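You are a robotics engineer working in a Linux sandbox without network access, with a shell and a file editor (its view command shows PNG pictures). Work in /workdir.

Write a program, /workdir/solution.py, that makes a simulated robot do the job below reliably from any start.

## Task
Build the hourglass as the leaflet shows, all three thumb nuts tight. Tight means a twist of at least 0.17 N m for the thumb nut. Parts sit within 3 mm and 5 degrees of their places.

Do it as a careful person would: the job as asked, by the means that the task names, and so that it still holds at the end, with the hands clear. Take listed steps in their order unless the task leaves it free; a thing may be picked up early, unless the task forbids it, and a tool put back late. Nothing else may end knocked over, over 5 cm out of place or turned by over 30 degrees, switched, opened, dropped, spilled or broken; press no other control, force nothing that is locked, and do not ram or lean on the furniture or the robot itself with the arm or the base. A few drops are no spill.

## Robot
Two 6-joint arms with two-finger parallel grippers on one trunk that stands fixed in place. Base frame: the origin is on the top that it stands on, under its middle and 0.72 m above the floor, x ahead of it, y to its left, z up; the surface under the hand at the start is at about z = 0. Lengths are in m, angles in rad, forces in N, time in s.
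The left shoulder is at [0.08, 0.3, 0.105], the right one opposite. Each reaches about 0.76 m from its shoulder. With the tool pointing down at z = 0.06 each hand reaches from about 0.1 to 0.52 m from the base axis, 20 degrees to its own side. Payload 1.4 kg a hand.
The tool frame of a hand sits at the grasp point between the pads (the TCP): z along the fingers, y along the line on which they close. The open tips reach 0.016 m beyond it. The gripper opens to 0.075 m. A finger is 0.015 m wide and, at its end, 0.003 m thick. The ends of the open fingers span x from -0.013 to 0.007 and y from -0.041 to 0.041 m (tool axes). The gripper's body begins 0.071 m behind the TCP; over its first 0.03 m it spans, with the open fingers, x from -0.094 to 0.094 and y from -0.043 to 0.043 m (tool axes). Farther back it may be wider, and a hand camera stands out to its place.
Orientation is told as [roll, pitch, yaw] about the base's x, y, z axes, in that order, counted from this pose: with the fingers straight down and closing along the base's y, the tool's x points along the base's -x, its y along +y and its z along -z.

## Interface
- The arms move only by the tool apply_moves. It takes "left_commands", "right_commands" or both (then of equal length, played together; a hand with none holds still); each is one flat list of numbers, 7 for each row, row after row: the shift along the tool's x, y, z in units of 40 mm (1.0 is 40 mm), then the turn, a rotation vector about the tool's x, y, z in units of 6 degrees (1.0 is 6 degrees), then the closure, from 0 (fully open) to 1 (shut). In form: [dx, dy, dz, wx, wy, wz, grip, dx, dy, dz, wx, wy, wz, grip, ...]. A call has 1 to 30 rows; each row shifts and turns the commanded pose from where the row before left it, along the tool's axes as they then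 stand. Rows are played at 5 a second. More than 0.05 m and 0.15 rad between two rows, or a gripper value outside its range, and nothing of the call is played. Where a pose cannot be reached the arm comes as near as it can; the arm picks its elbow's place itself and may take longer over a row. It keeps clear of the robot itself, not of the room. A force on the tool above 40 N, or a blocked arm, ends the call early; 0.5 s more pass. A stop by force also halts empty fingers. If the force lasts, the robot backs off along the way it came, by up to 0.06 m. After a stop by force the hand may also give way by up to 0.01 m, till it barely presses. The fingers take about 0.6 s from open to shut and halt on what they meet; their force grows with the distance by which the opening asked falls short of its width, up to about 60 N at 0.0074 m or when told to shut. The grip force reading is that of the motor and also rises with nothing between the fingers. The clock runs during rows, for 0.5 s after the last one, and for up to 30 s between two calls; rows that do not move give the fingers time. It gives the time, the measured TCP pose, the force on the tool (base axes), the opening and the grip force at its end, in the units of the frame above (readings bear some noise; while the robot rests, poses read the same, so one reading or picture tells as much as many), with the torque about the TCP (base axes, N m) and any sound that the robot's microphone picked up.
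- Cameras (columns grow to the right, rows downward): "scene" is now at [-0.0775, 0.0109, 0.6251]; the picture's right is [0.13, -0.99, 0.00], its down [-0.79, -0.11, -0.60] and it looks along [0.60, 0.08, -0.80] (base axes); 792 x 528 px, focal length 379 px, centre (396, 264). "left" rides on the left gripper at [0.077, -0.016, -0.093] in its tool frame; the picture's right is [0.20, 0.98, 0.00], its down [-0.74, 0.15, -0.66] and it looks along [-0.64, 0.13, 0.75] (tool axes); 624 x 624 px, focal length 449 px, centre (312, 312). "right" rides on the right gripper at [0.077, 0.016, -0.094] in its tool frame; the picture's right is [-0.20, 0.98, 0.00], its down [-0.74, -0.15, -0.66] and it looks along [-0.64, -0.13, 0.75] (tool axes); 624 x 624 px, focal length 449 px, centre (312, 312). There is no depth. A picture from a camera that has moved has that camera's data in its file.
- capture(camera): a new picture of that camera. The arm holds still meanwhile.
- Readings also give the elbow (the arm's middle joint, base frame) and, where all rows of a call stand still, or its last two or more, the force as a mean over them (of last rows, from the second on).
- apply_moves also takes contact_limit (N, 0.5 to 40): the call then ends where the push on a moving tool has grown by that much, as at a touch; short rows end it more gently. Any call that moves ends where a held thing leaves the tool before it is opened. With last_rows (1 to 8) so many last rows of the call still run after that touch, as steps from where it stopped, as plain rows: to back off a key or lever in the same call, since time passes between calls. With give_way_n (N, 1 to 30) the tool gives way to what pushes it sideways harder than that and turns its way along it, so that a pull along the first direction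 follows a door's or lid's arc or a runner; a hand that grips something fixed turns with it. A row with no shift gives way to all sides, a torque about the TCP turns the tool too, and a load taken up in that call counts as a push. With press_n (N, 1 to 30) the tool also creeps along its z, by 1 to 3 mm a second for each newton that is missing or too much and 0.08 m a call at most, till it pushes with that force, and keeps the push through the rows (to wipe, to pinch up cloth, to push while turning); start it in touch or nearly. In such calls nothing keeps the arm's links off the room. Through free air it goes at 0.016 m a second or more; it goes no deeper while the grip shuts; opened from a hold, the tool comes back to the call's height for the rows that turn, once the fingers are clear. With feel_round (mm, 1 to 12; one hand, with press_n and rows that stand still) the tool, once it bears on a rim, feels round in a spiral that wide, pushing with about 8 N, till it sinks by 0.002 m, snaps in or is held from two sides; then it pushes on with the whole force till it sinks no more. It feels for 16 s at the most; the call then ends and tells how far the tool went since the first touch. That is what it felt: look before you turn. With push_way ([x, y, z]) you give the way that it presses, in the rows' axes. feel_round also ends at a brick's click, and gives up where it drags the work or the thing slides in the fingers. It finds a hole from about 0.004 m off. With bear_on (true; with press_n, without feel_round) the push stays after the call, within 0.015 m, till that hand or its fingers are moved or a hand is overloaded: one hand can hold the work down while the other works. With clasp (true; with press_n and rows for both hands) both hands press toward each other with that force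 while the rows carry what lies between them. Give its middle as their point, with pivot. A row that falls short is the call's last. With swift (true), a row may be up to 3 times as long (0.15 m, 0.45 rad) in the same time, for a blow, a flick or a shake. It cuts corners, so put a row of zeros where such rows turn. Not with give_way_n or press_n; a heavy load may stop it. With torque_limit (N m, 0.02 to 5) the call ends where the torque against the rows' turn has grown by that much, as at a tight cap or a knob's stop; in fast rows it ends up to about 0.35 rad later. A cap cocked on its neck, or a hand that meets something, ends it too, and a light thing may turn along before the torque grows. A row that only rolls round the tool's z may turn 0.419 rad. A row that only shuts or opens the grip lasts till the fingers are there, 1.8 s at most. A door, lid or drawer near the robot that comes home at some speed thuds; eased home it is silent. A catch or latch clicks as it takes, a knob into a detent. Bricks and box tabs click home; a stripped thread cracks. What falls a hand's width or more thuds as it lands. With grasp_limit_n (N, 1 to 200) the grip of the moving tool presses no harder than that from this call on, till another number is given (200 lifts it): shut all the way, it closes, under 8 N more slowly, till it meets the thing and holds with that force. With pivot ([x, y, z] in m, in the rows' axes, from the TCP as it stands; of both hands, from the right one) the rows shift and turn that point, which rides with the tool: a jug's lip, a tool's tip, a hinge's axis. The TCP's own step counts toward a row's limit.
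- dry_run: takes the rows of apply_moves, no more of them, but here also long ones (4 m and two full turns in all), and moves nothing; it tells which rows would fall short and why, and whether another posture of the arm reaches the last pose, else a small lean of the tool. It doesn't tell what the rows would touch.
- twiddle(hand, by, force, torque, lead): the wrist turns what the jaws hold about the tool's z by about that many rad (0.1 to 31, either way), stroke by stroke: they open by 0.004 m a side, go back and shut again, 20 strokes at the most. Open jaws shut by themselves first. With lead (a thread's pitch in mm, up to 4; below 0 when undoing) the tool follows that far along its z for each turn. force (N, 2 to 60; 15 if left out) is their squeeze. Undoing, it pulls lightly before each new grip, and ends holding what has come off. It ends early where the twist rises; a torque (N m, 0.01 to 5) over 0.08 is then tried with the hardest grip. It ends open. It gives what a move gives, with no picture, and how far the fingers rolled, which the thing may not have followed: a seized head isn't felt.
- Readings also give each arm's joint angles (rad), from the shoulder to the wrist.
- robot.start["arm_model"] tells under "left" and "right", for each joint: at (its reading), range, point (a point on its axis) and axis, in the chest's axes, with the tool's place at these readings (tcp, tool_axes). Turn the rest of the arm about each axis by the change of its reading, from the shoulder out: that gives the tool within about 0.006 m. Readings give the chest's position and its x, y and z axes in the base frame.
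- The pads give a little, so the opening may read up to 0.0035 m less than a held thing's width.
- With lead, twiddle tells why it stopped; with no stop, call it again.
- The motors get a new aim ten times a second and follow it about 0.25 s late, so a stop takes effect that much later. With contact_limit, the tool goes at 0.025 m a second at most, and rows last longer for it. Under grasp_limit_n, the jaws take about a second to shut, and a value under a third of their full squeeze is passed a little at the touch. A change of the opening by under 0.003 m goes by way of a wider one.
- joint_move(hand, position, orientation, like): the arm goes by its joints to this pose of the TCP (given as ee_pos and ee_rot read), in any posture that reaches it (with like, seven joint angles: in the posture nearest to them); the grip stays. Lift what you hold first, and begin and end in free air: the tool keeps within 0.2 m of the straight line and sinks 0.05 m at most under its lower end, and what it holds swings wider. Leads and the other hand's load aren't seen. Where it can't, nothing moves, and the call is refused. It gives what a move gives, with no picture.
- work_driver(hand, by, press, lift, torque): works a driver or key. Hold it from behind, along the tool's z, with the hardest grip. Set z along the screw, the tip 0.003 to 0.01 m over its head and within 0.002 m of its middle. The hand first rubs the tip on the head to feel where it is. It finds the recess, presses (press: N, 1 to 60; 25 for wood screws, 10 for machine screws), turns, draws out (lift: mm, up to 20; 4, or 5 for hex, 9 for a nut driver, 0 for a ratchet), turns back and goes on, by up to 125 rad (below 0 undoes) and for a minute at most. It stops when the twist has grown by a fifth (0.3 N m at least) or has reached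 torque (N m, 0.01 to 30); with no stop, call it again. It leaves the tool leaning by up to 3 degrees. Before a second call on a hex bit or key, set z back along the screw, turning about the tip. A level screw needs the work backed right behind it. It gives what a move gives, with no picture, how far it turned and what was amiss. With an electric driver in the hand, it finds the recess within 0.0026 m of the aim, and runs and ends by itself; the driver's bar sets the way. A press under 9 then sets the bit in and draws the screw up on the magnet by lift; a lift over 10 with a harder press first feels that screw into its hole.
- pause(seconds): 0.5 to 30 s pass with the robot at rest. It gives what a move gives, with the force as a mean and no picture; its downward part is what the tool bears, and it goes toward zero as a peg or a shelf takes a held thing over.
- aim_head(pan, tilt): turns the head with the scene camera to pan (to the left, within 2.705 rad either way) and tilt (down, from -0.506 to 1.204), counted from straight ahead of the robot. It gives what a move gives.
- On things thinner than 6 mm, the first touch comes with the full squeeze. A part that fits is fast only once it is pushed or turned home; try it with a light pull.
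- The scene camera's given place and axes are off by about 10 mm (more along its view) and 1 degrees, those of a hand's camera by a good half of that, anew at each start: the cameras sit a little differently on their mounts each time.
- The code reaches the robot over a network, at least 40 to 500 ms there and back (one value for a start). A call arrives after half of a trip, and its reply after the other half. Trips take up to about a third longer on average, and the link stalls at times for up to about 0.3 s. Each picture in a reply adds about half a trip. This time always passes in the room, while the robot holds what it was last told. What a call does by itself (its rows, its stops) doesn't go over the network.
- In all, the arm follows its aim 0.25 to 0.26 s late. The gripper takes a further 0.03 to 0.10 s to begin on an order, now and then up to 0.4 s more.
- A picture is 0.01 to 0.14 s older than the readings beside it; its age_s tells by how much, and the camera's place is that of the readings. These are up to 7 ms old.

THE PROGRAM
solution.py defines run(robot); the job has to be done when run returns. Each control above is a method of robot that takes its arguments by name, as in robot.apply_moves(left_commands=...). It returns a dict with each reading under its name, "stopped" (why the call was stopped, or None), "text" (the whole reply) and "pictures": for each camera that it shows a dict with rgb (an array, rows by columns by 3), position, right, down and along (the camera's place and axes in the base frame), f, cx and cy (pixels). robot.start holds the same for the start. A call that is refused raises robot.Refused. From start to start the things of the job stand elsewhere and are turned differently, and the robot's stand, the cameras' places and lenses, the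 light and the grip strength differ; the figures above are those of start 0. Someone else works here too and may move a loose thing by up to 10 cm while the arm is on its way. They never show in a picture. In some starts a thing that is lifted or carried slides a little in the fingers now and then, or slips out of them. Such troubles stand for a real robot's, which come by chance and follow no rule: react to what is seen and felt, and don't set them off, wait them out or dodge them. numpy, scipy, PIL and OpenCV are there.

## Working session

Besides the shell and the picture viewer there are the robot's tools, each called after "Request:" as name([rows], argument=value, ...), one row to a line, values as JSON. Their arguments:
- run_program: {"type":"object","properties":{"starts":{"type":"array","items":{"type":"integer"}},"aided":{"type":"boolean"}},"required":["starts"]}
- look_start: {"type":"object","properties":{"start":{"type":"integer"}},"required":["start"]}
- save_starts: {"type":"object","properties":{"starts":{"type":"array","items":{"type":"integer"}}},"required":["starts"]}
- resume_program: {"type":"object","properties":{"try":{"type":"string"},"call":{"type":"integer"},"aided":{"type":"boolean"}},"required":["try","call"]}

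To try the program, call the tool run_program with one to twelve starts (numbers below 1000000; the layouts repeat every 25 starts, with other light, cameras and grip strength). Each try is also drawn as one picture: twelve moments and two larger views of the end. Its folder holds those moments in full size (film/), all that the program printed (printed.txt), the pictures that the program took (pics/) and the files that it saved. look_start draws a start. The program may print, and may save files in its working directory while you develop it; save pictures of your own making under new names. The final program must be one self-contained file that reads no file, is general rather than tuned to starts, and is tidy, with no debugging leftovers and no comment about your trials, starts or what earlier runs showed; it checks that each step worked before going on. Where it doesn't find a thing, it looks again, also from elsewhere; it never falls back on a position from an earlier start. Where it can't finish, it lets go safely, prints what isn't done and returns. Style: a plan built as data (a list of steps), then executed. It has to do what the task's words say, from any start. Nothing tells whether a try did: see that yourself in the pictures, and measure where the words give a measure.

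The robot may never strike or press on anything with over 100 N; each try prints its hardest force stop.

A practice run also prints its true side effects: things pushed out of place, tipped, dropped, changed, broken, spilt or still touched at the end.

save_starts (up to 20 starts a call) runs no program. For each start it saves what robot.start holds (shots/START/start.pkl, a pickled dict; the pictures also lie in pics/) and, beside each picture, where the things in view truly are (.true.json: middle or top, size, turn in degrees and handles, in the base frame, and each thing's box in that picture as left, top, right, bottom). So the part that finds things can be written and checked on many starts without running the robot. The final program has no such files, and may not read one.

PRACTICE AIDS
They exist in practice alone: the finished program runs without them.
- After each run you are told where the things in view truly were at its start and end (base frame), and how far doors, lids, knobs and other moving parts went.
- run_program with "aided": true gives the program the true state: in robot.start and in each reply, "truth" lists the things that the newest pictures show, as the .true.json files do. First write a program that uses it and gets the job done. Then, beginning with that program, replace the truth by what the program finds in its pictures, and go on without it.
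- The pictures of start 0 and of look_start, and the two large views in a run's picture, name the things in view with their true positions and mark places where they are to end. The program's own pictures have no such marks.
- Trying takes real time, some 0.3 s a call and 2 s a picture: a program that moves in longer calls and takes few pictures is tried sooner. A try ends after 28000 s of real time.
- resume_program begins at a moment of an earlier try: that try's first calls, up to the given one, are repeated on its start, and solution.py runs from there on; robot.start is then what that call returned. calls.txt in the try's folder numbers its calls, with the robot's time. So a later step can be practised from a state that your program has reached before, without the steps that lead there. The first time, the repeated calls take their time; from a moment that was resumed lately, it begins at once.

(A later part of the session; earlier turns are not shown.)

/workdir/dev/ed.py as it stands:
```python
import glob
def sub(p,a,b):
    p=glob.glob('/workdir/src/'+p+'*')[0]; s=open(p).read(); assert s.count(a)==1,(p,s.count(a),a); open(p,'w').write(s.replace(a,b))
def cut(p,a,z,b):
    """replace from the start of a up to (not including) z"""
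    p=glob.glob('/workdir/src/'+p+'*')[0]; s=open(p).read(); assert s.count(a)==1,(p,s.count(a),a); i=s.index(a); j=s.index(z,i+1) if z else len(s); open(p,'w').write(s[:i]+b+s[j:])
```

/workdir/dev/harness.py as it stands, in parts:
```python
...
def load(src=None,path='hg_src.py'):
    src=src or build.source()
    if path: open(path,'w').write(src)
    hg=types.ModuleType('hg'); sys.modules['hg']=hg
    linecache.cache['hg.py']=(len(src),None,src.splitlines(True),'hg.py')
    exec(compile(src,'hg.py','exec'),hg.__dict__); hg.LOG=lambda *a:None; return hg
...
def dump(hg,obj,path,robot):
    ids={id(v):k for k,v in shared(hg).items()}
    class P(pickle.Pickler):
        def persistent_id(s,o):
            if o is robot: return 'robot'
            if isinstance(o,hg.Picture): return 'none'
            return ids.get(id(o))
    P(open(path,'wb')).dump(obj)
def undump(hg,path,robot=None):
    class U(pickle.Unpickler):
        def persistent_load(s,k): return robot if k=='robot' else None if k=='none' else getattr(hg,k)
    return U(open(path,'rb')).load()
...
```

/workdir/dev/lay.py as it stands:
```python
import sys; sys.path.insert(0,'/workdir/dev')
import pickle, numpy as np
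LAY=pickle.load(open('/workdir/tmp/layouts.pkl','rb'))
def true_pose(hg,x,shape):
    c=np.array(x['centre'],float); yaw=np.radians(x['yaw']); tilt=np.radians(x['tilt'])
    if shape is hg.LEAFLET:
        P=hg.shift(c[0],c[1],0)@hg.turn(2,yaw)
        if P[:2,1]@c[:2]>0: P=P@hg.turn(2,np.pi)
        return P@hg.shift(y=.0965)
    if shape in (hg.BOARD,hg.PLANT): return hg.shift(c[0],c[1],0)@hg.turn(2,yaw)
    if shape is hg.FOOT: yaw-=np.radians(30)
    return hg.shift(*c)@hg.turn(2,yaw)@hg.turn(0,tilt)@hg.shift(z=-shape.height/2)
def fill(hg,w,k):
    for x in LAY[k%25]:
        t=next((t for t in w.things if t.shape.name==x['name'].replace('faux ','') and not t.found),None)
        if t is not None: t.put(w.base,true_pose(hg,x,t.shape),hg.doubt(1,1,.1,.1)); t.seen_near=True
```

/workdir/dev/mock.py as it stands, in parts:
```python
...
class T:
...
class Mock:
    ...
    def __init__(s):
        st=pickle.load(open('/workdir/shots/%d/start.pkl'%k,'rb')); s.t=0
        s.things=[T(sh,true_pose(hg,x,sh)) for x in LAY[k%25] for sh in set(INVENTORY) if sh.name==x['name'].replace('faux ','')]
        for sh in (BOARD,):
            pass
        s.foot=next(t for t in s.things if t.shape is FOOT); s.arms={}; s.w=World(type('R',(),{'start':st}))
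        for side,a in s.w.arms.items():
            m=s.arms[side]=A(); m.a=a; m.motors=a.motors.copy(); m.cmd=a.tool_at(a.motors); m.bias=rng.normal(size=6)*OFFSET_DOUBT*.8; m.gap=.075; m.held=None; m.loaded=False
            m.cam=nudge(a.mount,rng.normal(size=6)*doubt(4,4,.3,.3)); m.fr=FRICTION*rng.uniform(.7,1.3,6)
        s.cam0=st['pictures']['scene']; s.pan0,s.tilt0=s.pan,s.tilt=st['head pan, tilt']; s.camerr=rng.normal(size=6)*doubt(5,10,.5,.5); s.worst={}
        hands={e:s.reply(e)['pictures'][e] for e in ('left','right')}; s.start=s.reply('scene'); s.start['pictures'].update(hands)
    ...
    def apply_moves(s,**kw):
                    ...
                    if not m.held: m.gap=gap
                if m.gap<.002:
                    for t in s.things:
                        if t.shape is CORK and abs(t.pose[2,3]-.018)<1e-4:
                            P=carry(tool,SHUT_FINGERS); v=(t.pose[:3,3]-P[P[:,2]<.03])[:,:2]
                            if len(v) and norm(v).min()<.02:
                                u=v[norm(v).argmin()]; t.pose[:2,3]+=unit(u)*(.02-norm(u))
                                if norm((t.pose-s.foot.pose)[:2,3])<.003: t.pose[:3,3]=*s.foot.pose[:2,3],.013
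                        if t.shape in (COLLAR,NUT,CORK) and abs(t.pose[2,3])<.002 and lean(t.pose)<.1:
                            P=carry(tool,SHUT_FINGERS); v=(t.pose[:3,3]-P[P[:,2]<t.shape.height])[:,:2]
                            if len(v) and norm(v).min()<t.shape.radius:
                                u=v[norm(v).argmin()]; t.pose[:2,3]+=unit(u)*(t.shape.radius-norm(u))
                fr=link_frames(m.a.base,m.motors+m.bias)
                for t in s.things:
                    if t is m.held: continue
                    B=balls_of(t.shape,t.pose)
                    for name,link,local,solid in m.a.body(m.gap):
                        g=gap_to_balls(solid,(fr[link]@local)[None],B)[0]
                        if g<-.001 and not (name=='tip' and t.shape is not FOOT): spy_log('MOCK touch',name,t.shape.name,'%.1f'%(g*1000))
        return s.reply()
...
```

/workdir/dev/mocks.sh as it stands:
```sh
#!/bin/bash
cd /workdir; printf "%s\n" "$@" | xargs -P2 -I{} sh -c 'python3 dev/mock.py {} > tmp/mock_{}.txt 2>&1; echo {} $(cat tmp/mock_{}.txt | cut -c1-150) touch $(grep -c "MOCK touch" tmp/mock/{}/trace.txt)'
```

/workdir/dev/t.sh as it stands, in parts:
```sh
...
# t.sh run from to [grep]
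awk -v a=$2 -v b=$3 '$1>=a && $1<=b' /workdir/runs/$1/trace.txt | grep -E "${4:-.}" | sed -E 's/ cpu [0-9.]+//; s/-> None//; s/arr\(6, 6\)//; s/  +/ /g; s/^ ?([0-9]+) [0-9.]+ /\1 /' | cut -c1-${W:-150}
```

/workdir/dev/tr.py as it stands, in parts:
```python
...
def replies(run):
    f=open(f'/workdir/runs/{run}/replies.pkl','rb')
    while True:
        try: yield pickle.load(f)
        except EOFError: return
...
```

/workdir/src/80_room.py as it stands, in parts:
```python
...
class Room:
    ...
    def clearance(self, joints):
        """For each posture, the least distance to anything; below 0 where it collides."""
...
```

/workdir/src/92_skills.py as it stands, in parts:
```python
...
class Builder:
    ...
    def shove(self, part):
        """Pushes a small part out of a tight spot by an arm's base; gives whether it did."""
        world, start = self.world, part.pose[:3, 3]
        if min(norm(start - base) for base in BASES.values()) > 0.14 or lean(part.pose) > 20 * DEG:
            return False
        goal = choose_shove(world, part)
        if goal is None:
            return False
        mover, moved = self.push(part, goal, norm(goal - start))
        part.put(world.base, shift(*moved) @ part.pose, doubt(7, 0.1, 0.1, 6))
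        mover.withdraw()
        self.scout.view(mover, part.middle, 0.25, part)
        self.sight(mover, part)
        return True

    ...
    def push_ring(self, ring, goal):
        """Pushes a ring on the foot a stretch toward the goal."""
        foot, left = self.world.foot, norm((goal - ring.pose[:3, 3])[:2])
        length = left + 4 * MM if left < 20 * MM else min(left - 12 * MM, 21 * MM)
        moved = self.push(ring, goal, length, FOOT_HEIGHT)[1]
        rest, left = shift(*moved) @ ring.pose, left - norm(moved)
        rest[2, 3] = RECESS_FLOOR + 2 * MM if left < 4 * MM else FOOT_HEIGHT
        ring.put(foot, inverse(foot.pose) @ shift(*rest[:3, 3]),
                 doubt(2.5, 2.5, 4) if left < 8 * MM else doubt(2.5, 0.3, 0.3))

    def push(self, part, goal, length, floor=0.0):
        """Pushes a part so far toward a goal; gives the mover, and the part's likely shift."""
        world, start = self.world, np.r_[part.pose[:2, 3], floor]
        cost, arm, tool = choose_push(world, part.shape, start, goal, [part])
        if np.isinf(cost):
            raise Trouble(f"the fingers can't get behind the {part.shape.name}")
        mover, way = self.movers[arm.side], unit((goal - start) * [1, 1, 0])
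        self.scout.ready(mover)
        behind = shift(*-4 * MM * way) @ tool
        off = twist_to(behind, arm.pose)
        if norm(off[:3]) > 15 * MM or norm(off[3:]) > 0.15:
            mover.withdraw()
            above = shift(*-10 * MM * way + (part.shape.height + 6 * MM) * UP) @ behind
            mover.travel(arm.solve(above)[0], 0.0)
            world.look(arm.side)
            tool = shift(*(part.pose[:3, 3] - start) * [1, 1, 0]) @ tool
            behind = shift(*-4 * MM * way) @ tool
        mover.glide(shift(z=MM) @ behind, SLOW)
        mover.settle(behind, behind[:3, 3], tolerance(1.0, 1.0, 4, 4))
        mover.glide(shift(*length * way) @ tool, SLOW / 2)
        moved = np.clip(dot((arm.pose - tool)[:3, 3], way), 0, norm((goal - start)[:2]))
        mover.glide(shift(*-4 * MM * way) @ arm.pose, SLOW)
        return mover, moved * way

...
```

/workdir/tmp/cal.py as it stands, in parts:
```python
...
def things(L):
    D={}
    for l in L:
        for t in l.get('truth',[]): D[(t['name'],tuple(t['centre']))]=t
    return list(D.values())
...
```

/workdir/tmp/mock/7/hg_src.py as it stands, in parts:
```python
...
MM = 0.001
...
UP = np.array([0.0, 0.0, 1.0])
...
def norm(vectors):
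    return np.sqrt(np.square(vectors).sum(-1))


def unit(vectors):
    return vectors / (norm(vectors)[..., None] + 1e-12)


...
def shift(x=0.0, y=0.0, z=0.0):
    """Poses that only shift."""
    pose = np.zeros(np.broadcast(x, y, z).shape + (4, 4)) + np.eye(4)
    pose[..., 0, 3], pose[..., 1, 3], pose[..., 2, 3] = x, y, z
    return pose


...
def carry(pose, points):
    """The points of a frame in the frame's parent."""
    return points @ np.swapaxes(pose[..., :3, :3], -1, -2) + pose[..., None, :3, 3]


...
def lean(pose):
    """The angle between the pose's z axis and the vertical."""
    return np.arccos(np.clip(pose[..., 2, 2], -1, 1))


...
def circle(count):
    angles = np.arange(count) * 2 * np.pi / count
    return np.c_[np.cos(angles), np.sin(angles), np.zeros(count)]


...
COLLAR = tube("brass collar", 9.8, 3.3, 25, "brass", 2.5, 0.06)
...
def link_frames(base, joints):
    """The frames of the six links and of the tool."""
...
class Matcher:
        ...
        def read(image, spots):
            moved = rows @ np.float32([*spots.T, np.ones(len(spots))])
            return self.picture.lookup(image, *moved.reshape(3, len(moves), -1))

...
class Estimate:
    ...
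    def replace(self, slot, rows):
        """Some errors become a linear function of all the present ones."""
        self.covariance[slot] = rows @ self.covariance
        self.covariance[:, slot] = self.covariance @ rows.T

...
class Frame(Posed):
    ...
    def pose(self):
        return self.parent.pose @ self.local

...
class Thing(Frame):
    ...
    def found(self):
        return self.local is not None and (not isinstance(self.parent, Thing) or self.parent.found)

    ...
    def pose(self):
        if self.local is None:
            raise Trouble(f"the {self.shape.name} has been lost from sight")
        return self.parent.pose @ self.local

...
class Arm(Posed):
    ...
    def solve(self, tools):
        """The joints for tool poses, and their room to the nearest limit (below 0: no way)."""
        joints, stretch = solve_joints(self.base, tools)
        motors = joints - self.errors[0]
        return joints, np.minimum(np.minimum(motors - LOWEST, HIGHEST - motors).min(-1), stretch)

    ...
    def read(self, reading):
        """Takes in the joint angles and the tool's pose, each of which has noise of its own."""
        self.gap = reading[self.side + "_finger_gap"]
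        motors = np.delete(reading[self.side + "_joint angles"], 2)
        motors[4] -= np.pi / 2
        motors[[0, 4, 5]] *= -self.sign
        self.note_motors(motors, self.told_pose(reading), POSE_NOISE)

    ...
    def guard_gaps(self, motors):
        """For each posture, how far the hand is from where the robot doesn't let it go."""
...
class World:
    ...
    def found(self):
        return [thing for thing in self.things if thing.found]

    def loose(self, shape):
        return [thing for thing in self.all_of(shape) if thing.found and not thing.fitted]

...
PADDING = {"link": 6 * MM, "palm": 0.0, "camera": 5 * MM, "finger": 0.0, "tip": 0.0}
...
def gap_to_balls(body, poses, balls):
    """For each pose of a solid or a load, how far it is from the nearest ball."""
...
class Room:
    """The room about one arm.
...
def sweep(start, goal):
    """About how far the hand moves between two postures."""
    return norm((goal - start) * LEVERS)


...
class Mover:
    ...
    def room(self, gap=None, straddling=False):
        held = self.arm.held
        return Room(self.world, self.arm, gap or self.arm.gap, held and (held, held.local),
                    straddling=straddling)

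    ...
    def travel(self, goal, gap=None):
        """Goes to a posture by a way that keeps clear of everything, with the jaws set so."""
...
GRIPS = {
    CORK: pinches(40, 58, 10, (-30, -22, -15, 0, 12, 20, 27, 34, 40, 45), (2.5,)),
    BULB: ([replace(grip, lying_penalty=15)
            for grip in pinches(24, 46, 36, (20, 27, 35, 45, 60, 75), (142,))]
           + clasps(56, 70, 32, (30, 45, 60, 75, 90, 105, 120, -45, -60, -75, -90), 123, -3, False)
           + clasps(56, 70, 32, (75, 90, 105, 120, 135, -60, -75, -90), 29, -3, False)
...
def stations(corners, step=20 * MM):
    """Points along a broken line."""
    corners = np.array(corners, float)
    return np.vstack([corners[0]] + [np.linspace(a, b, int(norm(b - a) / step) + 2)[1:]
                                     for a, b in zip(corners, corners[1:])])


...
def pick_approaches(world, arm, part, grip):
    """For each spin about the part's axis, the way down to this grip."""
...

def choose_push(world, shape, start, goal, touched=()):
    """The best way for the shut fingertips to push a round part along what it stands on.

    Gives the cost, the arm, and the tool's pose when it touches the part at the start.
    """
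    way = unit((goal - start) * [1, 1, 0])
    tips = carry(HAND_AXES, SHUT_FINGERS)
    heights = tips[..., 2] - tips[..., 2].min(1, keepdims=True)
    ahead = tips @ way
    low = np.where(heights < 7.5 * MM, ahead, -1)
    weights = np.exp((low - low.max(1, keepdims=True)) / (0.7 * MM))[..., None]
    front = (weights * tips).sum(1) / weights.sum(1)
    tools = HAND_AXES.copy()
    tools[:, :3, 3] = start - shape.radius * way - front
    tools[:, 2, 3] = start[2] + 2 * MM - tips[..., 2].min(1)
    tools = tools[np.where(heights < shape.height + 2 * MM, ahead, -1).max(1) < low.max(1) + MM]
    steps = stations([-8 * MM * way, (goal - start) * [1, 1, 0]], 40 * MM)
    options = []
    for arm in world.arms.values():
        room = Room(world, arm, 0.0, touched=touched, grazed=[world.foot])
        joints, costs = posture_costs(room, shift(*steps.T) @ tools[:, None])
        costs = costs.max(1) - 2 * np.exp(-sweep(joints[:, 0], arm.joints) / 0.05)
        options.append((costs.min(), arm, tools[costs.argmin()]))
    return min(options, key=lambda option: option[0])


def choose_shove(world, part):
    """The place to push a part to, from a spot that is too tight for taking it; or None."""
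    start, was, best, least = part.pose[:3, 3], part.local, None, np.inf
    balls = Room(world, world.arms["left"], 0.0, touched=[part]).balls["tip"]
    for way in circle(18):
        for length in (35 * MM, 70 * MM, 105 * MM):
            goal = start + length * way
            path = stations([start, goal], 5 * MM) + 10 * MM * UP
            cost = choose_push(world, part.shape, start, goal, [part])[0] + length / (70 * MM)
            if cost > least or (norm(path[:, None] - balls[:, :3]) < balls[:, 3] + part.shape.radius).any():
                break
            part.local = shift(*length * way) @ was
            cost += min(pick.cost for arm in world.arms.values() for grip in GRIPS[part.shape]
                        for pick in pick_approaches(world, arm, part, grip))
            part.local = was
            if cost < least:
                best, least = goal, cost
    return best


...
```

```bash
cd /workdir; python3 - <<'EOF'
import sys,glob,pickle,collections; sys.path.insert(0,'/workdir/dev')
import numpy as np
from lay import LAY
need={'cork ring':2,'brass collar':3,'walnut column':3}
for k in range(25):
    c=collections.Counter(x['name'].split()[-1] for x in LAY[k])
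    want={'foot':1,'bulb':1,'ring':2,'top':1,'collar':3,'column':3,'nut':3}
    miss={n:v-c[n] for n,v in want.items() if c[n]<v}
    if not miss: continue
    for d in sorted(glob.glob('runs/*_start*')):
        if int(d.split('start')[1])%25!=k: continue
        try: f=open(d+'/replies.pkl','rb')
        except: continue
        try:
            for i in range(90):
                n,name,kw,r=pickle.load(f)
                for x in r.get('truth',[]):
                    nm=x['name'].split()[-1]
                    if miss.get(nm,0)>0 and x['centre'][2]<.08 and all(np.linalg.norm(np.subtract(y['centre'],x['centre']))>.012 for y in LAY[k] if y['name']==x['name']) and np.linalg.norm(np.subtract(x['centre'],LAY[k][0]['centre']))<.7:
                        LAY[k].append(x); miss[nm]-=1; print(k,'add',nm,x['centre'],d,n)
        except (EOFError,ValueError): pass
    print(k,miss)
pickle.dump(LAY,open('tmp/layouts.pkl','wb'))
EOF
W=170; grep -A12 "step 7" tmp/mock/7/trace.txt | sed -E 's/ +/ /g' | cut -c1-150 | head -20
```

```text
0 {'column': 1}
3 add ring [0.568, 0.449, 0.006] runs/024_start78 6
3 {'ring': 0}
6 {'ring': 1}
 297 432.7 === step 7 put a collar on rod 3
 297 432.7 pick_up collar
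 297 432.7 choose_pick World [collar] collar False -> <inf > calls 0 cpu 0.1
 297 432.7 choose_pick World [collar] collar True -> <inf > calls 0 cpu 1.5
 297 432.7 choose_pick World [collar] collar False -> <inf > calls 0 cpu 0.1
 297 432.7 choose_pick World [collar] collar True -> <inf > calls 0 cpu 1.4
 297 432.7 choose_pick World [collar] collar False -> <inf > calls 0 cpu 0.1
 297 432.7 choose_pick World [collar] collar True -> <inf > calls 0 cpu 1.4
 297 432.7 shove collar
 297 432.7 view right [ 0.021 -0.184 0.013] 0.25 collar []
 301 442.9 travel [ 1.089 -0.651 2.203 1.405 -0.53 0.18 ] None -> None calls 4 cpu 0.5
 302 443.3 look right cpu 0.1 nut(0,-0,-0) nut(0,-0,-0) coll(-0,0,-0) nut(0,0,-0)
 302 443.3 view right [ 0.021 -0.184 0.013] 0.25 collar [[ 0.007 -0.263 0.25 ]]
--
 309 454.0 === step 7 put a collar on rod 3
 309 454.0 pick_up collar
 309 454.0 choose_pick World [collar] collar False -> <inf > calls 0 cpu 0.1
 309 454.0 choose_pick World [collar] collar True -> <inf > calls 0 cpu 1.4
 309 454.0 choose_pick World [collar] collar False -> <inf > calls 0 cpu 0.1
 309 454.0 choose_pick World [collar] collar True -> <inf > calls 0 cpu 1.4
```

```bash
cd /workdir; cat > tmp/t7.py <<'EOF'
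import sys,glob; sys.path.insert(0,'/workdir/dev')
import harness, numpy as np
hg=harness.load(path=None); from hg import *
b,k,n=harness.undump(hg,sorted(glob.glob('/workdir/tmp/mock/7/ck/*_7.pkl'))[0])
w=b.world; part=w.loose(COLLAR)[0]; print(part.pose[:3,3],[(t.shape.name[-6:],(t.middle*1000).round()) for t in w.found() if norm(t.middle-part.middle)<.2], [a.joints for a in w.arms.values()], b.scout.parked)
start=part.pose[:3,3]; was=part.local
balls = Room(w, w.arms["left"], 0.0, touched=[part]).balls["tip"]
for way in circle(18):
    out=[]
    for length in (35*MM,70*MM,105*MM):
        goal=start+length*way; path = stations([start, goal], 5 * MM) + 10 * MM * UP
        c=choose_push(w,part.shape,start,goal,[part])[0]; hit=(norm(path[:, None] - balls[:, :3]) < balls[:, 3] + part.shape.radius).any()
        part.local = shift(*length * way) @ was
        p=min(pick.cost for arm in w.arms.values() for grip in GRIPS[part.shape] for pick in pick_approaches(w, arm, part, grip)) if np.isfinite(c) else -1
        part.local=was; out.append('%.1f %d %.1f'%(c,hit,p))
    print(way.round(2),out)
EOF
python3 tmp/t7.py
```

```text
[ 0.021 -0.184  0.   ] [('mb nut', array([ 151., -137.,    9.])), ('collar', array([  21., -184.,   13.])), ('mb nut', array([125., -82.,   9.]))] [array([ 1.43 , -0.151,  1.301,  1.45 ,  0.001,  0.   ]), array([ 0.424,  0.229,  1.493,  1.355, -0.378, -1.746])] {<hg.Mover object at 0x7fd0366b2120>}
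[1. 0. 0.] ['inf 0 -1.0', 'inf 0 -1.0', 'inf 0 -1.0']
[0.94 0.34 0.  ] ['inf 0 -1.0', 'inf 0 -1.0', 'inf 0 -1.0']
[0.77 0.64 0.  ] ['inf 0 -1.0', 'inf 0 -1.0', 'inf 0 -1.0']
[0.5  0.87 0.  ] ['inf 0 -1.0', 'inf 0 -1.0', 'inf 0 -1.0']
[0.17 0.98 0.  ] ['inf 0 -1.0', 'inf 0 -1.0', 'inf 0 -1.0']
[-0.17  0.98  0.  ] ['inf 0 -1.0', 'inf 0 -1.0', 'inf 0 -1.0']
[-0.5   0.87  0.  ] ['inf 0 -1.0', 'inf 0 -1.0', 'inf 0 -1.0']
[-0.77  0.64  0.  ] ['inf 0 -1.0', 'inf 0 -1.0', 'inf 0 -1.0']
[-0.94  0.34  0.  ] ['inf 0 -1.0', 'inf 0 -1.0', 'inf 0 -1.0']
[-1.  0.  0.] ['inf 0 -1.0', 'inf 0 -1.0', 'inf 0 -1.0']
[-0.94 -0.34  0.  ] ['inf 0 -1.0', 'inf 0 -1.0', 'inf 0 -1.0']
[-0.77 -0.64  0.  ] ['inf 0 -1.0', 'inf 0 -1.0', 'inf 0 -1.0']
[-0.5  -0.87  0.  ] ['inf 0 -1.0', 'inf 0 -1.0', 'inf 0 -1.0']
[-0.17 -0.98  0.  ] ['inf 0 -1.0', 'inf 0 -1.0', 'inf 0 -1.0']
[ 0.17 -0.98  0.  ] ['inf 0 -1.0', 'inf 0 -1.0', 'inf 0 -1.0']
[ 0.5  -0.87  0.  ] ['inf 0 -1.0', 'inf 0 -1.0', 'inf 0 -1.0']
[ 0.77 -0.64  0.  ] ['inf 0 -1.0', 'inf 0 -1.0', 'inf 0 -1.0']
[ 0.94 -0.34  0.  ] ['inf 0 -1.0', 'inf 0 -1.0', 'inf 0 -1.0']
```

```bash
cd /workdir; cat src/80_room.py; cat >> tmp/t7.py <<'EOF'
print('----')
pc=hg.posture_costs
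def spy(room,tools,reserve=0.):
    j,sp=room.arm.solve(tools); ok=(sp>.03).all(1)
    if room.arm.side=='right' and ok.any():
        cl=room.clearance(j[ok]); i=cl.min(1).argmax(); print('  n',ok.sum(),'clear',(cl[i]*1000).round(1),'guard',(room.arm.guard_gaps(j[ok][i]-room.arm.errors[0])*1000).round(1),j[ok][i][0].round(2))
    return pc(room,tools,reserve)
hg.posture_costs=spy
for way in circle(12):
    print(way.round(2),end=''); choose_push(w,part.shape,start,start+.035*way,[part])
EOF
python3 tmp/t7.py | sed -n '/----/,$p'
```

```text
# -------------------------------------------------------------------- room

AMPLE = 50 * MM
PADDING = {"link": 6 * MM, "palm": 0.0, "camera": 5 * MM, "finger": 0.0, "tip": 0.0}
DRAWN_IN = (-0.6, 1.7, 1.45, 0.0)   # from the shoulder to the wrist, for turning past a wall
HEAD_POLE = np.array([[0, 0, 0.02, 0.055], [-0.04, 0, 0.62, 0.08]]
                     + [[-0.03, 0, z, 0.045] for z in np.arange(0.08, 0.58, 0.04)])


def balls_of(shape, pose, padding=0.0):
    return np.c_[carry(pose, shape.balls[:, :3]), shape.balls[:, 3] + padding]


def gap_to_balls(body, poses, balls):
    """For each pose of a solid or a load, how far it is from the nearest ball."""
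    gaps = np.full(len(poses), AMPLE)
    centres = carry(poses, body.centre[None])[:, 0]
    reach = body.radius + AMPLE + balls[:, 3]
    near = ((balls[:, :3] + reach[:, None] > centres.min(0))
            & (balls[:, :3] - reach[:, None] < centres.max(0))).all(1)
    balls, reach = balls[near], reach[near]
    squares = (dot(centres, centres)[:, None] - 2 * centres @ balls[:, :3].T
               + dot(balls[:, :3], balls[:, :3]))
    i, j = np.nonzero(squares < reach ** 2)
    local = np.einsum("ki,kij->kj", balls[j, :3] - poses[i, :3, 3], poses[i, :3, :3])
    np.minimum.at(gaps, i, body.distance(local) - balls[j, 3])
    return gaps


class Room:
    """The room about one arm.

    The load is a (thing, pose in the tool) that the hand carries. The fingers may
    come up to the touched things; the fingertips and the load to the grazed ones.
    Only such a hand, or a straddling one, may have things between its open fingers;
    the other arm is taken to be parked meanwhile.
    """

    def __init__(self, world, arm, gap, load=None, touched=(), grazed=(), straddling=False):
        self.arm, self.wall = arm, world.wall()
        self.landing = bool(touched or grazed)
        self.parts = arm.body(gap)
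        if load is not None:
            self.parts += [("load", TOOL, load[1], solid) for solid in load[0].shape.solids]
        elif not (straddling or self.landing) and gap > MM:
            between_fingers = Solid.box((-0.02, 0.007), (-gap / 2, gap / 2), (-0.07, 0.012))
            self.parts.append(("tip", TOOL, np.eye(4), between_fingers))
        fixed = [HEAD_POLE] + [other.balls(parked=self.landing)
                               for other in world.arms.values() if other is not arm]
        fixed += [balls_of(thing.shape, thing.missed_at) for thing in world.things
                  if not thing.found and thing.missed_at is not None]
        things = {thing: balls_of(thing.shape, thing.pose, world.padding(thing))
                  for thing in world.found() if load is None or thing is not load[0]}
        spared = {"finger": touched, "tip": [*touched, *grazed], "load": grazed}
        self.balls = {name: np.vstack(fixed + [balls for thing, balls in things.items()
                                               if thing not in spared.get(name, ())])
                      for name in [*PADDING, "load"]}

    def clearance(self, joints):
        """For each posture, the least distance to anything; below 0 where it collides."""
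        frames = link_frames(self.arm.base, joints.reshape(-1, 6))
        wrist_out = dot(frames[:, 4, :3, 3] - self.arm.base, frames[:, 0, :3, 0])
        least = np.minimum(self.arm.guard_gaps(joints.reshape(-1, 6) - self.arm.errors[0]),
                           np.minimum(AMPLE, wrist_out - 40 * MM))
        for posture in self.arm.barred:
            least = np.minimum(least, sweep(posture, joints.reshape(-1, 6)) - 25 * MM)
        for name, link, local, solid in self.parts:
            poses = frames[:, link] @ local
            corners = carry(poses, solid.corners)
            gaps = [gap_to_balls(solid, poses, self.balls[name]),
                    (corners @ self.wall[:3] + self.wall[3]).min(1)]
            if link > 1:
                grazing = self.landing and name in ("tip", "load")
                gaps.append(corners[..., 2].min(1) + 12 * MM * grazing)
            least = np.minimum(least, np.min(gaps, 0) - PADDING.get(name, 0.0))
        return least.reshape(joints.shape[:-1])

    def route(self, start, goal):
        """Postures from the start to the goal, by way of raised postures where that is safer."""
        ends = np.array([start, goal])
        floors = self.clearance(ends) - 1.5 * MM
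        costs = {}

        def cost(corners):
            total = 0.0
            for a, b in zip(corners, corners[1:]):
                key = (a.tobytes(), b.tobytes())
                if key not in costs:
                    postures = between(a, b, 12 * MM)
                    clear = self.clearance(postures)
                    risk = 1 + 40 * np.exp(-np.maximum(clear, 0) / (10 * MM))
                    floor = (floors + 0.07 * sweep(ends, postures[:, None])).min(1)
                    passable = (clear > np.minimum(floor, 5 * MM)).all()
                    costs[key] = risk.mean() * sweep(a, b) if passable else np.inf
                total += costs[key]
                if total >= best_cost:
                    break
            return total

        def raised(joints, angle):
            return np.clip(joints - [0, angle, 0, 0, 0, 0], LOWEST + 0.05, HIGHEST - 0.05)

        lifts = sorted(itertools.product((0, 0.2, 0.45, 0.8), repeat=2), key=sum)
        best, best_cost = None, np.inf
        dice = np.random.default_rng(0)
        for i, lift in zip(range(200), itertools.cycle(lifts)):
            vias = [raised(start, lift[0]), raised(goal, lift[1])]
            if i >= len(lifts):
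                if best is not None and (i > 60 or best_cost < 0.3 + 4 * sweep(start, goal)):
                    break
                if i < 60 or i % 3:
                    vias.insert(1, raised(sum(vias) / 2 + 0.35 * dice.standard_normal(6), 0.2))
                else:
                    vias[1:1] = [np.r_[via[0], DRAWN_IN, via[5]] for via in vias]
            corners = [start, *vias, goal]
            total = cost(corners)
            if total < best_cost:
                best, best_cost = corners, total
        if best is None:
            raise Barred("there is no free way for the arm")
        return np.vstack([between(a, b, 12 * MM) for a, b in zip(best, best[1:]) if (a != b).any()]
                         or [goal])


LEVERS = np.array([0.42, 0.42, 0.4, 0.25, 0.2, 0.13])


def sweep(start, goal):
    """About how far the hand moves between two postures."""
    return norm((goal - start) * LEVERS)


def between(start, goal, step):
    count = int(sweep(start, goal) / step) + 1
    return np.linspace(start, goal, count + 1)[1:]
----
[1. 0. 0.]  n 259 clear [ 3.5 -6.6 -9.1] guard [ 3.5 -6.6 -9.1] [2.28 0.22 2.22 1.18 0.3  0.52]
[0.87 0.5  0.  ]  n 183 clear [ -7.6 -13.  -13.6] guard [ -5.6 -13.  -13.6] [2.33 0.46 2.14 1.3  0.2  0.14]
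[0.5  0.87 0.  ]  n 125 clear [-10.2 -12.8 -12.2] guard [-10.2 -12.8 -12.2] [ 2.33 -0.7   2.69  0.95  0.05 -0.47]
[0. 1. 0.]  n 182 clear [-25.2 -25.2 -25.2] guard [-12.9 -13.  -12.2] [ 1.51  0.54  2.29  1.35 -0.18  1.15]
[-0.5   0.87  0.  ]  n 253 clear [-27.1 -25.3 -25.3] guard [-27.1 -15.3 -16.6] [ 2.21  0.55  2.27  1.37  0.12 -1.12]
[-0.87  0.5   0.  ]  n 299 clear [-14.2 -14.3 -17.8] guard [-13.7 -10.4  -3.8] [ 2.32  0.47  2.33  1.36  0.26 -1.55]
[-1.  0.  0.]  n 356 clear [-14.1 -14.3 -14.4] guard [ -5.1 -10.3 -10.9] [ 2.28  0.49  2.31  1.37  0.29 -1.57]
[-0.87 -0.5   0.  ]  n 403 clear [-11.8  -8.8 -12.8] guard [-11.8  -8.8 -12.8] [ 1.1   0.38  2.26  1.37 -0.7  -1.59]
[-0.5  -0.87  0.  ]  n 415 clear [ -8.8  -9.4 -10.9] guard [-4.9 -9.4 -9.5] [ 1.48  0.32  2.16  1.31 -0.47 -1.21]
[-0. -1.  0.]  n 425 clear [-17.5  -8.6 -17.5] guard [ -0.1  -8.6 -17.5] [ 2.08  0.14  2.24  1.14  0.   -0.71]
[ 0.5  -0.87  0.  ]  n 399 clear [ -6.3 -15.5 -19.5] guard [ -3.7 -15.5 -19.5] [2.4  0.47 2.11 1.46 0.62 1.67]
[ 0.87 -0.5   0.  ]  n 343 clear [  1.7  -5.  -12.4] guard [  4.3  -5.  -12.4] [2.44 0.55 2.07 1.45 0.59 1.35]
```

```bash
cd /workdir; sed -i "s/room.arm.side=='right'/room.arm.side=='left'/" tmp/t7.py; python3 tmp/t7.py | sed -n '/----/,$p'; ls tmp/*.py; grep -l choose_shove tmp/*.py
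```

```text
----
[1. 0. 0.]  n 156 clear [-5.8 -6.  -6.3] guard [-4.8  0.  -6.3] [-1.45  0.62  1.97 -0.28  0.75 -1.18]
[0.87 0.5  0.  ]  n 109 clear [-2.2 -2.2 -5.2] guard [ 5.2  0.9 -2. ] [-1.5   0.58  2.1  -0.5   0.5  -1.42]
[0.5  0.87 0.  ]  n 32 clear [-2.2 -4.4 -3.6] guard [ 5.4 -4.4  1.7] [-1.56  0.56  2.17 -0.62  0.23 -1.61]
[0. 1. 0.]  n 24 clear [-13.7 -14.8 -17.8] guard [-9.2 -6.6  4.4] [-1.63  0.55  2.2  -0.65 -0.05 -1.77]
[-0.5   0.87  0.  ]  n 59 clear [-21.6 -14.9  -3.4] guard [-21.6 -14.9  -3.4] [-1.35  0.9   1.19  0.76  0.74 -0.59]
[-0.87  0.5   0.  ]  n 134 clear [-10.6  -9.8  -8.1] guard [-10.6  -9.8  -0.5] [-1.35  0.69  1.55  0.42  0.64 -0.55]
[-1.  0.  0.]  n 180 clear [-2.7 -7.2 -6.5] guard [-2.7  1.6  1.7] [-1.44  0.62  1.52  0.54  0.33 -0.47]
[-0.87 -0.5   0.  ]  n 185 clear [-2.7 -4.4 -4.6] guard [ 2.8 -4.4  3.6] [-1.49  0.38  2.41 -0.7   0.07 -1.35]
[-0.5  -0.87  0.  ]  n 209 clear [ 0.8 -3.8 -4.7] guard [ 0.8 -3.8 -4.7] [-1.54  0.41  1.86  0.31  0.02 -1.02]
[-0. -1.  0.]  n 234 clear [-0.   0.2 -4. ] guard [12.4  1.9 -4. ] [-1.58  0.39  1.9   0.3  -0.01 -1.06]
[ 0.5  -0.87  0.  ]  n 190 clear [-13.2  -0.9 -11.7] guard [ 20.4   3.1 -11.7] [-1.61  0.36  2.45 -0.71 -0.03 -1.41]
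[ 0.87 -0.5   0.  ]  n 176 clear [-14.6  -4.2  -9. ] guard [ 4.2 -0.4 -9. ] [-1.44  0.6   2.02 -0.29  0.76 -1.17]
tmp/b1.py
tmp/b2.py
tmp/b3.py
tmp/bf.py
tmp/c.py
tmp/cal.py
tmp/cal2.py
tmp/cal3.py
tmp/cal4.py
tmp/d.py
tmp/d1.py
tmp/d2.py
tmp/d3.py
tmp/d4.py
tmp/e1.py
tmp/e2.py
tmp/e3.py
tmp/fing.py
tmp/fr.py
tmp/g.py
tmp/n.py
tmp/pl.py
tmp/pl2.py
tmp/pl3.py
tmp/reach.py
tmp/rect.py
tmp/sc.py
tmp/sc2.py
tmp/sc3.py
tmp/sc4.py
tmp/sc5.py
tmp/sc6.py
tmp/sc7.py
tmp/stub.py
tmp/t1.py
tmp/t10.py
tmp/t11.py
tmp/t12.py
tmp/t13.py
tmp/t2.py
tmp/t3.py
tmp/t4.py
tmp/t5.py
tmp/t6.py
tmp/t7.py
tmp/t8.py
tmp/t9.py
tmp/tab.py
tmp/x1.py
tmp/z2.py
```

```bash
cd /workdir; cat > tmp/t7.py <<'EOF'
import sys,glob; sys.path.insert(0,'/workdir/dev')
import harness, numpy as np
hg=harness.load(path=None); from hg import *
b,k,n=harness.undump(hg,sorted(glob.glob('/workdir/tmp/mock/7/ck/*_7.pkl'))[0])
w=b.world; part=w.loose(COLLAR)[0]
start=part.pose[:3,3]; was=part.local
pc=hg.posture_costs
def spy(room,tools,reserve=0.):
    j,sp=room.arm.solve(tools); ok=(sp>.03).all(1)
    if room.arm.side=='left' and ok.any():
        J=j[ok]; g=room.arm.guard_gaps(J.reshape(-1,6)-room.arm.errors[0]).reshape(len(J),-1).min(1); cl=room.clearance(J).min(1)-1*(g<.001); i=cl.argmax()
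        fr=link_frames(room.arm.base,J[i]); out=[]
        for name,link,local,solid in room.parts:
            P=fr[:,link]@local; gb=gap_to_balls(solid,P,room.balls[name]).min()-PADDING[name]; z=carry(P,solid.corners)[...,2].min()-PADDING[name]
            if gb<.002:
                B=room.balls[name]; k=np.argmin([gap_to_balls(solid,P,B[[q]]).min() for q in range(len(B))]); out.append('%s%d ball %.1f %s'%(name,link,gb*1000,(B[k]*1000).round()))
            if z<.001 and link>1: out.append('%s%d table %.1f'%(name,link,z*1000))
        print(' %.1f'%(cl[i]*1000),out)
    return pc(room,tools,reserve)
hg.posture_costs=spy
for way in circle(12):
    print(way.round(2),end=''); choose_push(w,part.shape,start,start+.035*way,[part])
EOF
python3 tmp/t7.py; grep -n "LINKS\|PALM\|MOTOR\|CAMERA_STALK" src/2*.py src/3*.py
```

```text
[1. 0. 0.] -53.8 ['link2 ball -53.8 [-30.   0. 280.  45.]', 'link3 ball -22.4 [  60. -300.  205.   60.]', 'camera6 ball -10.7 [-30.   0.  80.  45.]']
[0.87 0.5  0.  ] -53.4 ['link1 ball -20.1 [-30.   0. 240.  45.]', 'link2 ball -53.4 [-30.   0. 240.  45.]', 'link3 ball -19.4 [  60. -300.  155.   60.]', 'palm6 ball -7.8 [  60. -300.  105.   60.]', 'finger6 ball 1.7 [  60. -300.  105.   60.]', 'finger6 ball -3.3 [  60. -300.  105.   60.]']
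[0.5  0.87 0.  ] -1004.4 ['palm6 ball -3.6 [125. -82.  12.  12.]', 'palm6 table -2.2', 'camera6 ball 1.6 [-30.   0.  80.  45.]', 'camera6 ball -2.2 [-30.   0.  80.  45.]']
[0. 1. 0.] -1017.8 ['link2 ball -16.0 [-30.   0. 120.  45.]', 'link3 ball -17.8 [ 0.  0. 20. 55.]', 'palm6 table -2.2', 'palm6 ball -8.1 [-30.   0. 120.  45.]']
[-0.5   0.87  0.  ] -1021.6 ['palm6 ball 1.2 [  60. -300.  105.   60.]']
[-0.87  0.5   0.  ] -1010.6 ['camera6 ball -8.1 [-30.   0.  80.  45.]']
[-1.  0.  0.] -24.8 ['link2 ball 1.3 [-30.   0. 200.  45.]', 'camera6 ball -24.8 [ 0.  0. 20. 55.]', 'camera6 ball -9.8 [ 0.  0. 20. 55.]']
[-0.87 -0.5   0.  ] -15.9 ['link2 ball -15.3 [-30.   0. 200.  45.]', 'link3 ball -13.3 [-30.   0. 200.  45.]', 'camera6 ball -15.9 [ 0.  0. 20. 55.]', 'camera6 ball -11.3 [ 0.  0. 20. 55.]']
[-0.5  -0.87  0.  ] -21.5 ['palm6 ball -21.5 [ 0.  0. 20. 55.]', 'camera6 ball -6.6 [ 151. -137.   12.   12.]', 'finger6 ball -8.8 [ 0.  0. 20. 55.]']
[-0. -1.  0.] -1004.0 ['link2 ball -0.0 [-30.   0. 200.  45.]', 'link3 ball 2.0 [-30.   0. 240.  45.]', 'camera6 ball 0.4 [-30.   0. 120.  45.]']
[ 0.5  -0.87  0.  ] -1013.2 ['link2 ball -6.3 [-30.   0. 160.  45.]', 'link3 ball -13.2 [ 0.  0. 20. 55.]', 'palm6 ball -11.3 [ 0.  0. 20. 55.]', 'camera6 ball -9.5 [-30.   0.  80.  45.]']
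[ 0.87 -0.5   0.  ] -79.1 ['link2 ball -79.1 [-30.   0. 240.  45.]', 'link3 ball -57.5 [-30.   0. 200.  45.]', 'palm6 ball -30.9 [-30.   0. 160.  45.]']
src/30_kinematics.py:65:PALM = Solid.box((-0.094, 0.028), (-0.043, 0.043), (-0.1, -0.07))
src/30_kinematics.py:66:MOTOR = Solid.prism([(0.03, -0.2), (0.03, -0.1)], (-CRANK, 0))
src/30_kinematics.py:67:LINKS = [(1, Solid.box((-0.035, 0.035), (-0.045, 0.045), (-0.03, UPPER_ARM + 0.03))),
src/30_kinematics.py:70:CAMERA_STALK = Solid([[x + dx, y, z + dz] for x, z in ((-0.015, -0.125), (0.085, -0.112))
```

```bash
cd /workdir; cat > tmp/e1.py <<'EOF'
import sys; sys.path.insert(0,'/workdir/dev')
from ed import *
sub('85','''def choose_push(world, shape, start, goal, touched=()):
    """The best way for the shut fingertips to push a round part along what it stands on.
''','''def choose_push(world, shape, start, goal, touched, gap=0.0):
    """The best way for a fingertip, or the shut pair, to push a round part along its floor.
''')
sub('85','''    steps = stations([-8 * MM * way,''','''    if gap:
        tools = np.vstack([tools[side * tools[:, 2, 1] > -0.01] @ shift(y=side * (gap / 2 + MM))
                           for side in (1, -1)])
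    steps = stations([-8 * MM * way,''')
sub('85','room = Room(world, arm, 0.0, touched=touched, grazed=[world.foot])','room = Room(world, arm, gap, touched=touched, grazed=[world.foot])')
sub('85','''cost = choose_push(world, part.shape, start, goal, [part])[0] + length / (70 * MM)
            if cost > least or (norm(path[:, None] - balls[:, :3]) < balls[:, 3] + part.shape.radius).any():
''','''cost = length / (70 * MM) + choose_push(world, part.shape, start, goal, [part], FULL_GAP)[0]
            room = (norm(path[:, None] - balls[:, :3]) - balls[:, 3]).min()
            if cost >= least or room < part.shape.radius:
''')
sub('92','mover, moved = self.push(part, goal, norm(goal - start))','mover, moved = self.push(part, goal, norm(goal - start), 0.0, FULL_GAP)')
sub('92','moved = self.push(ring, goal, length, FOOT_HEIGHT)[1]','moved = self.push(ring, goal, length, FOOT_HEIGHT, 0.0)[1]')
sub('92','def push(self, part, goal, length, floor=0.0):','def push(self, part, goal, length, floor, gap):')
sub('92','cost, arm, tool = choose_push(world, part.shape, start, goal, [part])','cost, arm, tool = choose_push(world, part.shape, start, goal, [part], gap)')
sub('92','mover.travel(arm.solve(above)[0], 0.0)','mover.travel(arm.solve(above)[0], gap)')
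sub('92','''        if min(norm(start - base) for base in BASES.values()) > 0.14 or lean(part.pose) > 20 * DEG:
            return False
''','''        by_base = min(norm(start - base) for base in BASES.values()) < 0.14
        if not by_base or part.shape.height > 30 * MM or lean(part.pose) > 20 * DEG:
            return False
''')
EOF
python3 tmp/e1.py
python3 - <<'EOF'
p='/workdir/dev/mock.py'; s=open(p).read()
i=s.index("                        if t.shape in (COLLAR,NUT,CORK) and abs"); j=s.index("                fr=link_frames(m.a.base,m.motors+m.bias)")
s=s[:i]+"""                if m.gap>.07 and not m.held:
                    for t in s.things:
                        if t.shape in (COLLAR,NUT,CORK) and abs(t.pose[2,3])<.002 and lean(t.pose)<.1:
                            P=carry(tool,SHUT_FINGERS+np.sign(SHUT_FINGERS[:,[1]])*[0,m.gap/2,0]); v=(t.pose[:3,3]-P[P[:,2]<t.shape.height])[:,:2]
                            if len(v) and norm(v).min()<t.shape.radius:
                                u=v[norm(v).argmin()]; t.pose[:2,3]+=unit(u)*(t.shape.radius-norm(u))
"""+s[j:]
s=s.replace("        for sh in (BOARD,):\n            pass\n","        if k%25==0: s.things.append(T(COLUMN,shift(.61,.404,.008)))\n        if k%25==6: s.things.append(T(CORK,shift(.3,.43,0)))\n")
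open(p,'w').write(s)
EOF
time dev/mocks.sh 6 7 12 17; for k in 6 7; do grep -E "PRINT|shove|push (c|n)|touch" tmp/mock/$k/trace.txt | sed -E 's/ +/ /g' | cut -c1-120 | tail -12; done
```

```text
6 Stopped: there is no free way for the right arm. Not done: screw a thumb nut onto rod 3; tighten the thumb nut on rod 1; tighten the thumb nut on rod step 14 calls 813 t 1305 cpu 69 retries 3 touch 0
7 The hourglass is built. step 17 calls 1143 t 1884 cpu 92 retries 1 touch 14
12 The hourglass is built. step 17 calls 1153 t 1985 cpu 81 retries 0 touch 0
17 The hourglass is built. step 17 calls 1167 t 2024 cpu 79 retries 0 touch 0
 775 1251.3 shove nut
 775 1251.3 push nut [ 0.167 0.312 -0. ] 0.07 0 0.075
 803 1297.8 PRINT there is no free way for the right arm; trying again
 807 1300.3 PRINT there is no free way for the right arm; trying again
 811 1303.0 PRINT there is no free way for the right arm; trying again
 813 1304.9 PRINT Stopped: there is no free way for the right arm. Not done: screw a thumb nut onto rod 3; tighten the t
 313 459.2 MOCK touch finger brass collar -7.9
 313 459.2 MOCK touch finger brass collar -6.7
 313 459.2 MOCK touch finger brass collar -6.3
 313 459.2 MOCK touch finger brass collar -5.7
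 313 459.2 MOCK touch finger brass collar -5.5
 314 465.5 MOCK touch finger brass collar -5.9
 314 465.5 MOCK touch finger brass collar -5.8
 316 466.8 MOCK touch finger brass collar -1.9
 323 475.3 PRINT the brass collar was not where it had been seen; trying again
 325 477.4 shove collar
 325 477.4 push collar [-0.017 -0.159 -0. ] 0.035 0 0.075
1141 1878.0 PRINT The hourglass is built.
real	2m53.386s
user	5m20.701s
sys	0m1.262s
```

```bash
cd /workdir; awk '$1>=775 && $1<=808' tmp/mock/6/trace.txt | sed -E 's/ +/ /g; s/cpu [0-9.]+//' | cut -c1-150 | grep -v "choose_pick.*inf" | head -50; echo; awk '$1>=297 && $1<=345' tmp/mock/7/trace.txt | sed -E 's/ +/ /g; s/cpu [0-9.]+//' | cut -c1-150 | grep -v "choose_pick.*inf\|MOCK touch" | head -60
```

```text
 775 1251.3 look left  top(-0,0,-0) plan nut(-0,0,0) nut(-0,0,-0)
 775 1251.3 === step 14 screw a thumb nut onto rod 3
 775 1251.3 screw_on nut
 775 1251.3 pick_up nut
 775 1251.3 shove nut
 775 1251.3 push nut [ 0.167 0.312 -0. ] 0.07 0 0.075
 777 1256.6 travel [ 1.43 -0.15 1.3 1.45 0. 0. ] -> None calls 2 
 779 1258.3 withdraw -> None calls 2 
 783 1269.5 travel [ 1.267 0.562 1.657 0.246 -0.875 -1.811] 0.075 -> None calls 4 
 784 1269.9 look right  nut(-0,-0,-0)
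 786 1272.0 glide P[129.2 248. 45.2] 0.007 -> None calls 2 
 786 1272.0 settle P[129.2 248. 44.2] [0.129 0.248 0.044] arr(6, 6) -> True calls 0 
 792 1289.3 glide P[166.2 312.1 44.2] 0.0035 -> None calls 6 
 794 1291.0 glide P[164.2 308.5 43.9] 0.007 -> None calls 2 
 796 1293.9 withdraw -> None calls 2 
 796 1293.9 view right [0.167 0.311 0.009] 0.25 nut
 796 1293.9 travel [ 1.052 0.655 0.993 1.026 -0.657 1.563] None -> EXC calls 0 
 797 1294.3 look right 
 798 1294.7 look right 
 798 1294.7 view right [0.167 0.311 0.009] 0.25 nut
 798 1294.7 travel [ 1.162 0.349 1.487 0.641 -0.455 1.583] None -> EXC calls 0 
 799 1295.1 look right 
 799 1295.1 forget nut -> None calls 0 
 800 1296.6 withdraw -> None calls 1 
 800 1296.6 search nut [0.167 0.311 0.009]
 800 1296.6 view left [0.2 0.3 0.01] 0.33
 801 1297.0 look left 
 801 1297.0 view left [0.2 0.3 0.01] 0.33
 802 1297.4 look left 
 802 1297.4 view left [0.2 0.3 0.01] 0.33
 803 1297.8 look left 
 803 1297.8 travel [ 0. -0.15 1.3 1.45 0. 0. ] -> EXC calls 0 
 803 1297.8 PRINT there is no free way for the right arm; trying again
 803 1297.8 recover nut
 804 1299.1 withdraw -> None calls 1 
 804 1299.1 === step 14 screw a thumb nut onto rod 3
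 804 1299.1 screw_on nut
 804 1299.1 pick_up nut
 804 1299.1 search nut
 804 1299.1 view left [0.25 0.25 0.01] 0.33
 805 1299.5 look left 
 805 1299.5 view left [0.15 0.35 0.01] 0.33
 806 1299.9 look left 
 806 1299.9 view left [0.15 0.2 0.01] 0.33
 807 1300.3 look left 
 807 1300.3 travel [-1.43 -0.15 1.3 1.45 0. 0. ] -> EXC calls 0 
 807 1300.3 PRINT there is no free way for the right arm; trying again
 807 1300.3 recover nut
 808 1301.8 withdraw -> None calls 1 
 808 1301.8 === step 14 screw a thumb nut onto rod 3

 297 432.7 look right  foot(0,-0,-0) boar bulb(0,-0,-0) coll(0,-0,0) colu(0,-0,0) coll(-0,-0,-0) nut(0,-0,-0) colu(0,0,-0) nut(0,0,-0)
 297 432.7 === step 7 put a collar on rod 3
 297 432.7 pick_up collar
 297 432.7 shove collar
 297 432.7 push collar [-0.049 -0.184 0. ] 0.07 0 0.075
 301 442.9 travel [-1.43 -0.15 1.3 1.45 0. 0. ] -> None calls 4 
 303 444.4 withdraw -> None calls 2 
 304 445.5 open_to 0.075 -> None calls 1 
 305 445.5 restart -> None calls 1 
 309 456.3 travel [-1.365 0.652 1.369 1.097 0.383 -1.632] 0.075 -> None calls 6 
 310 456.7 look left  nut(0,-0,-0) coll(-0,-0,-0) nut(0,0,-0)
 312 459.2 glide P[ 38.2 -146. 20.5] 0.007 -> None calls 2 
 312 459.2 settle P[ 38.2 -146. 19.5] [ 0.038 -0.146 0.019] arr(6, 6) -> True calls 0 
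 314 465.5 glide P[ -35.8 -146. 19.5] 0.0035 -> None calls 2 
 315 466.8 glide P[ -31.7 -146.1 19.6] 0.007 -> None calls 1 
 317 470.3 withdraw -> None calls 2 
 317 470.3 view left [-0.048 -0.184 0.013] 0.25 collar
 319 472.8 travel [-1.274 0.41 1.38 1.131 0.76 -1.886] None -> None calls 2 
 320 473.2 look left  nut(0,-0,-0) !coll(-64,-14,-0) nut(0,0,-0)
 321 473.6 look left  nut(0,-0,-0) !coll(-64,-14,-0) nut(0,0,-0)
 321 473.6 view left [-0.048 -0.184 0.013] 0.25 collar
 322 474.9 travel [-1.274 0.41 1.38 1.131 0.76 -1.886] None -> None calls 1 
 323 475.3 look left  nut(0,-0,-0) !coll(-64,-14,-0) nut(0,0,-0)
 323 475.3 forget collar -> None calls 0 
 323 475.3 discover collar  [ 16. -171. 12.](-0,-0,-1)
 323 475.3 PRINT the brass collar was not where it had been seen; trying again
 323 475.3 recover collar
 325 477.4 withdraw -> None calls 2 
 325 477.4 === step 7 put a collar on rod 3
 325 477.4 pick_up collar
 325 477.4 choose_pick World [collar] collar True -> <17.6 right [ 16. -171. 12.] tilt -15> calls 0 
 325 477.4 shove collar
 325 477.4 push collar [-0.017 -0.159 -0. ] 0.035 0 0.075
 326 478.9 withdraw -> None calls 1 
 328 481.8 travel [-1.379 0.625 1.414 1.074 0.383 -1.646] 0.075 -> None calls 2 
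 329 482.2 look left  nut(0,-0,-0) coll(-0,-0,-1) nut(0,0,-0)
 331 484.9 glide P[ 31.6 -137.7 20.5] 0.007 -> None calls 2 
 331 484.9 settle P[ 31.6 -137.7 19.5] [ 0.032 -0.138 0.019] arr(6, 6) -> True calls 0 
 333 490.2 glide P[ -5.1 -124.4 19.5] 0.0035 -> None calls 2 
 334 491.7 glide P[ -1.2 -125.8 19.7] 0.007 -> None calls 1 
 336 494.8 withdraw -> None calls 2 
 336 494.8 view left [-0.017 -0.159 0.012] 0.25 collar
 338 497.3 travel [-1.188 0.357 1.434 1.211 0.776 -1.419] None -> None calls 2 
 339 497.7 look left  nut(-0,-0,-0) coll(-0,-0,-1) nut(0,0,-0)
 340 498.1 look left  nut(-0,-0,-0) coll(-0,-0,-1) nut(-0,0,-0)
 340 498.1 choose_pick World [collar] collar False -> <5.9 left [ 7. -153. 12.] tilt 42> calls 0 
 340 498.1 take left collar Grip <2.8 >
 341 499.2 open_to 0.04 -> None calls 1 
 345 507.8 travel [-1.541 0.367 1.62 0.645 0.553 0.755] 0.04 -> None calls 5 
```

```bash
cd /workdir; cat > tmp/t7.py <<'EOF'
import sys,glob; sys.path.insert(0,'/workdir/dev')
import harness, numpy as np
hg=harness.load(path=None); from hg import *
for f in sorted(glob.glob('/workdir/tmp/mock/6/ck/*_14.pkl'))[1:3]:
  b,k,n=harness.undump(hg,f)
  w=b.world; m=b.movers['right']; room=m.room(); arm=m.arm
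  print(arm.joints,arm.pose[:3,3],w.arms['left'].joints,room.clearance(arm.joints),len(arm.barred),[sweep(p,arm.joints).round(3) for p in arm.barred])
  fr=link_frames(arm.base,arm.joints[None])
  for name,link,local,solid in room.parts:
    P=fr[:,link]@local; gb=gap_to_balls(solid,P,room.balls[name]).min()-PADDING[name]; z=carry(P,solid.corners)[...,2].min()-PADDING[name]
    if gb<.006:
        B=room.balls[name]; k=np.argmin([gap_to_balls(solid,P,B[[q]]).min() for q in range(len(B))]); print('%s%d ball %.1f %s'%(name,link,gb*1000,(B[k]*1000).round()))
  print(arm.guard_gaps(arm.motors[None]))
EOF
python3 tmp/t7.py
```

```text
[ 1.217  0.846  0.945  0.723 -0.907 -1.87 ] [0.171 0.302 0.123] [ 1.43  -0.151  1.3    1.45  -0.001 -0.   ] 0.013156764868286097 3 [np.float64(0.468), np.float64(0.549), np.float64(0.762)]
[0.063]
[ 1.216  0.846  0.923  0.745 -0.907 -1.871] [0.171 0.302 0.129] [ 1.43  -0.151  1.3    1.45  -0.001 -0.   ] 0.010622005702566838 4 [np.float64(0.468), np.float64(0.553), np.float64(0.763), np.float64(1.247)]
[0.067]
```

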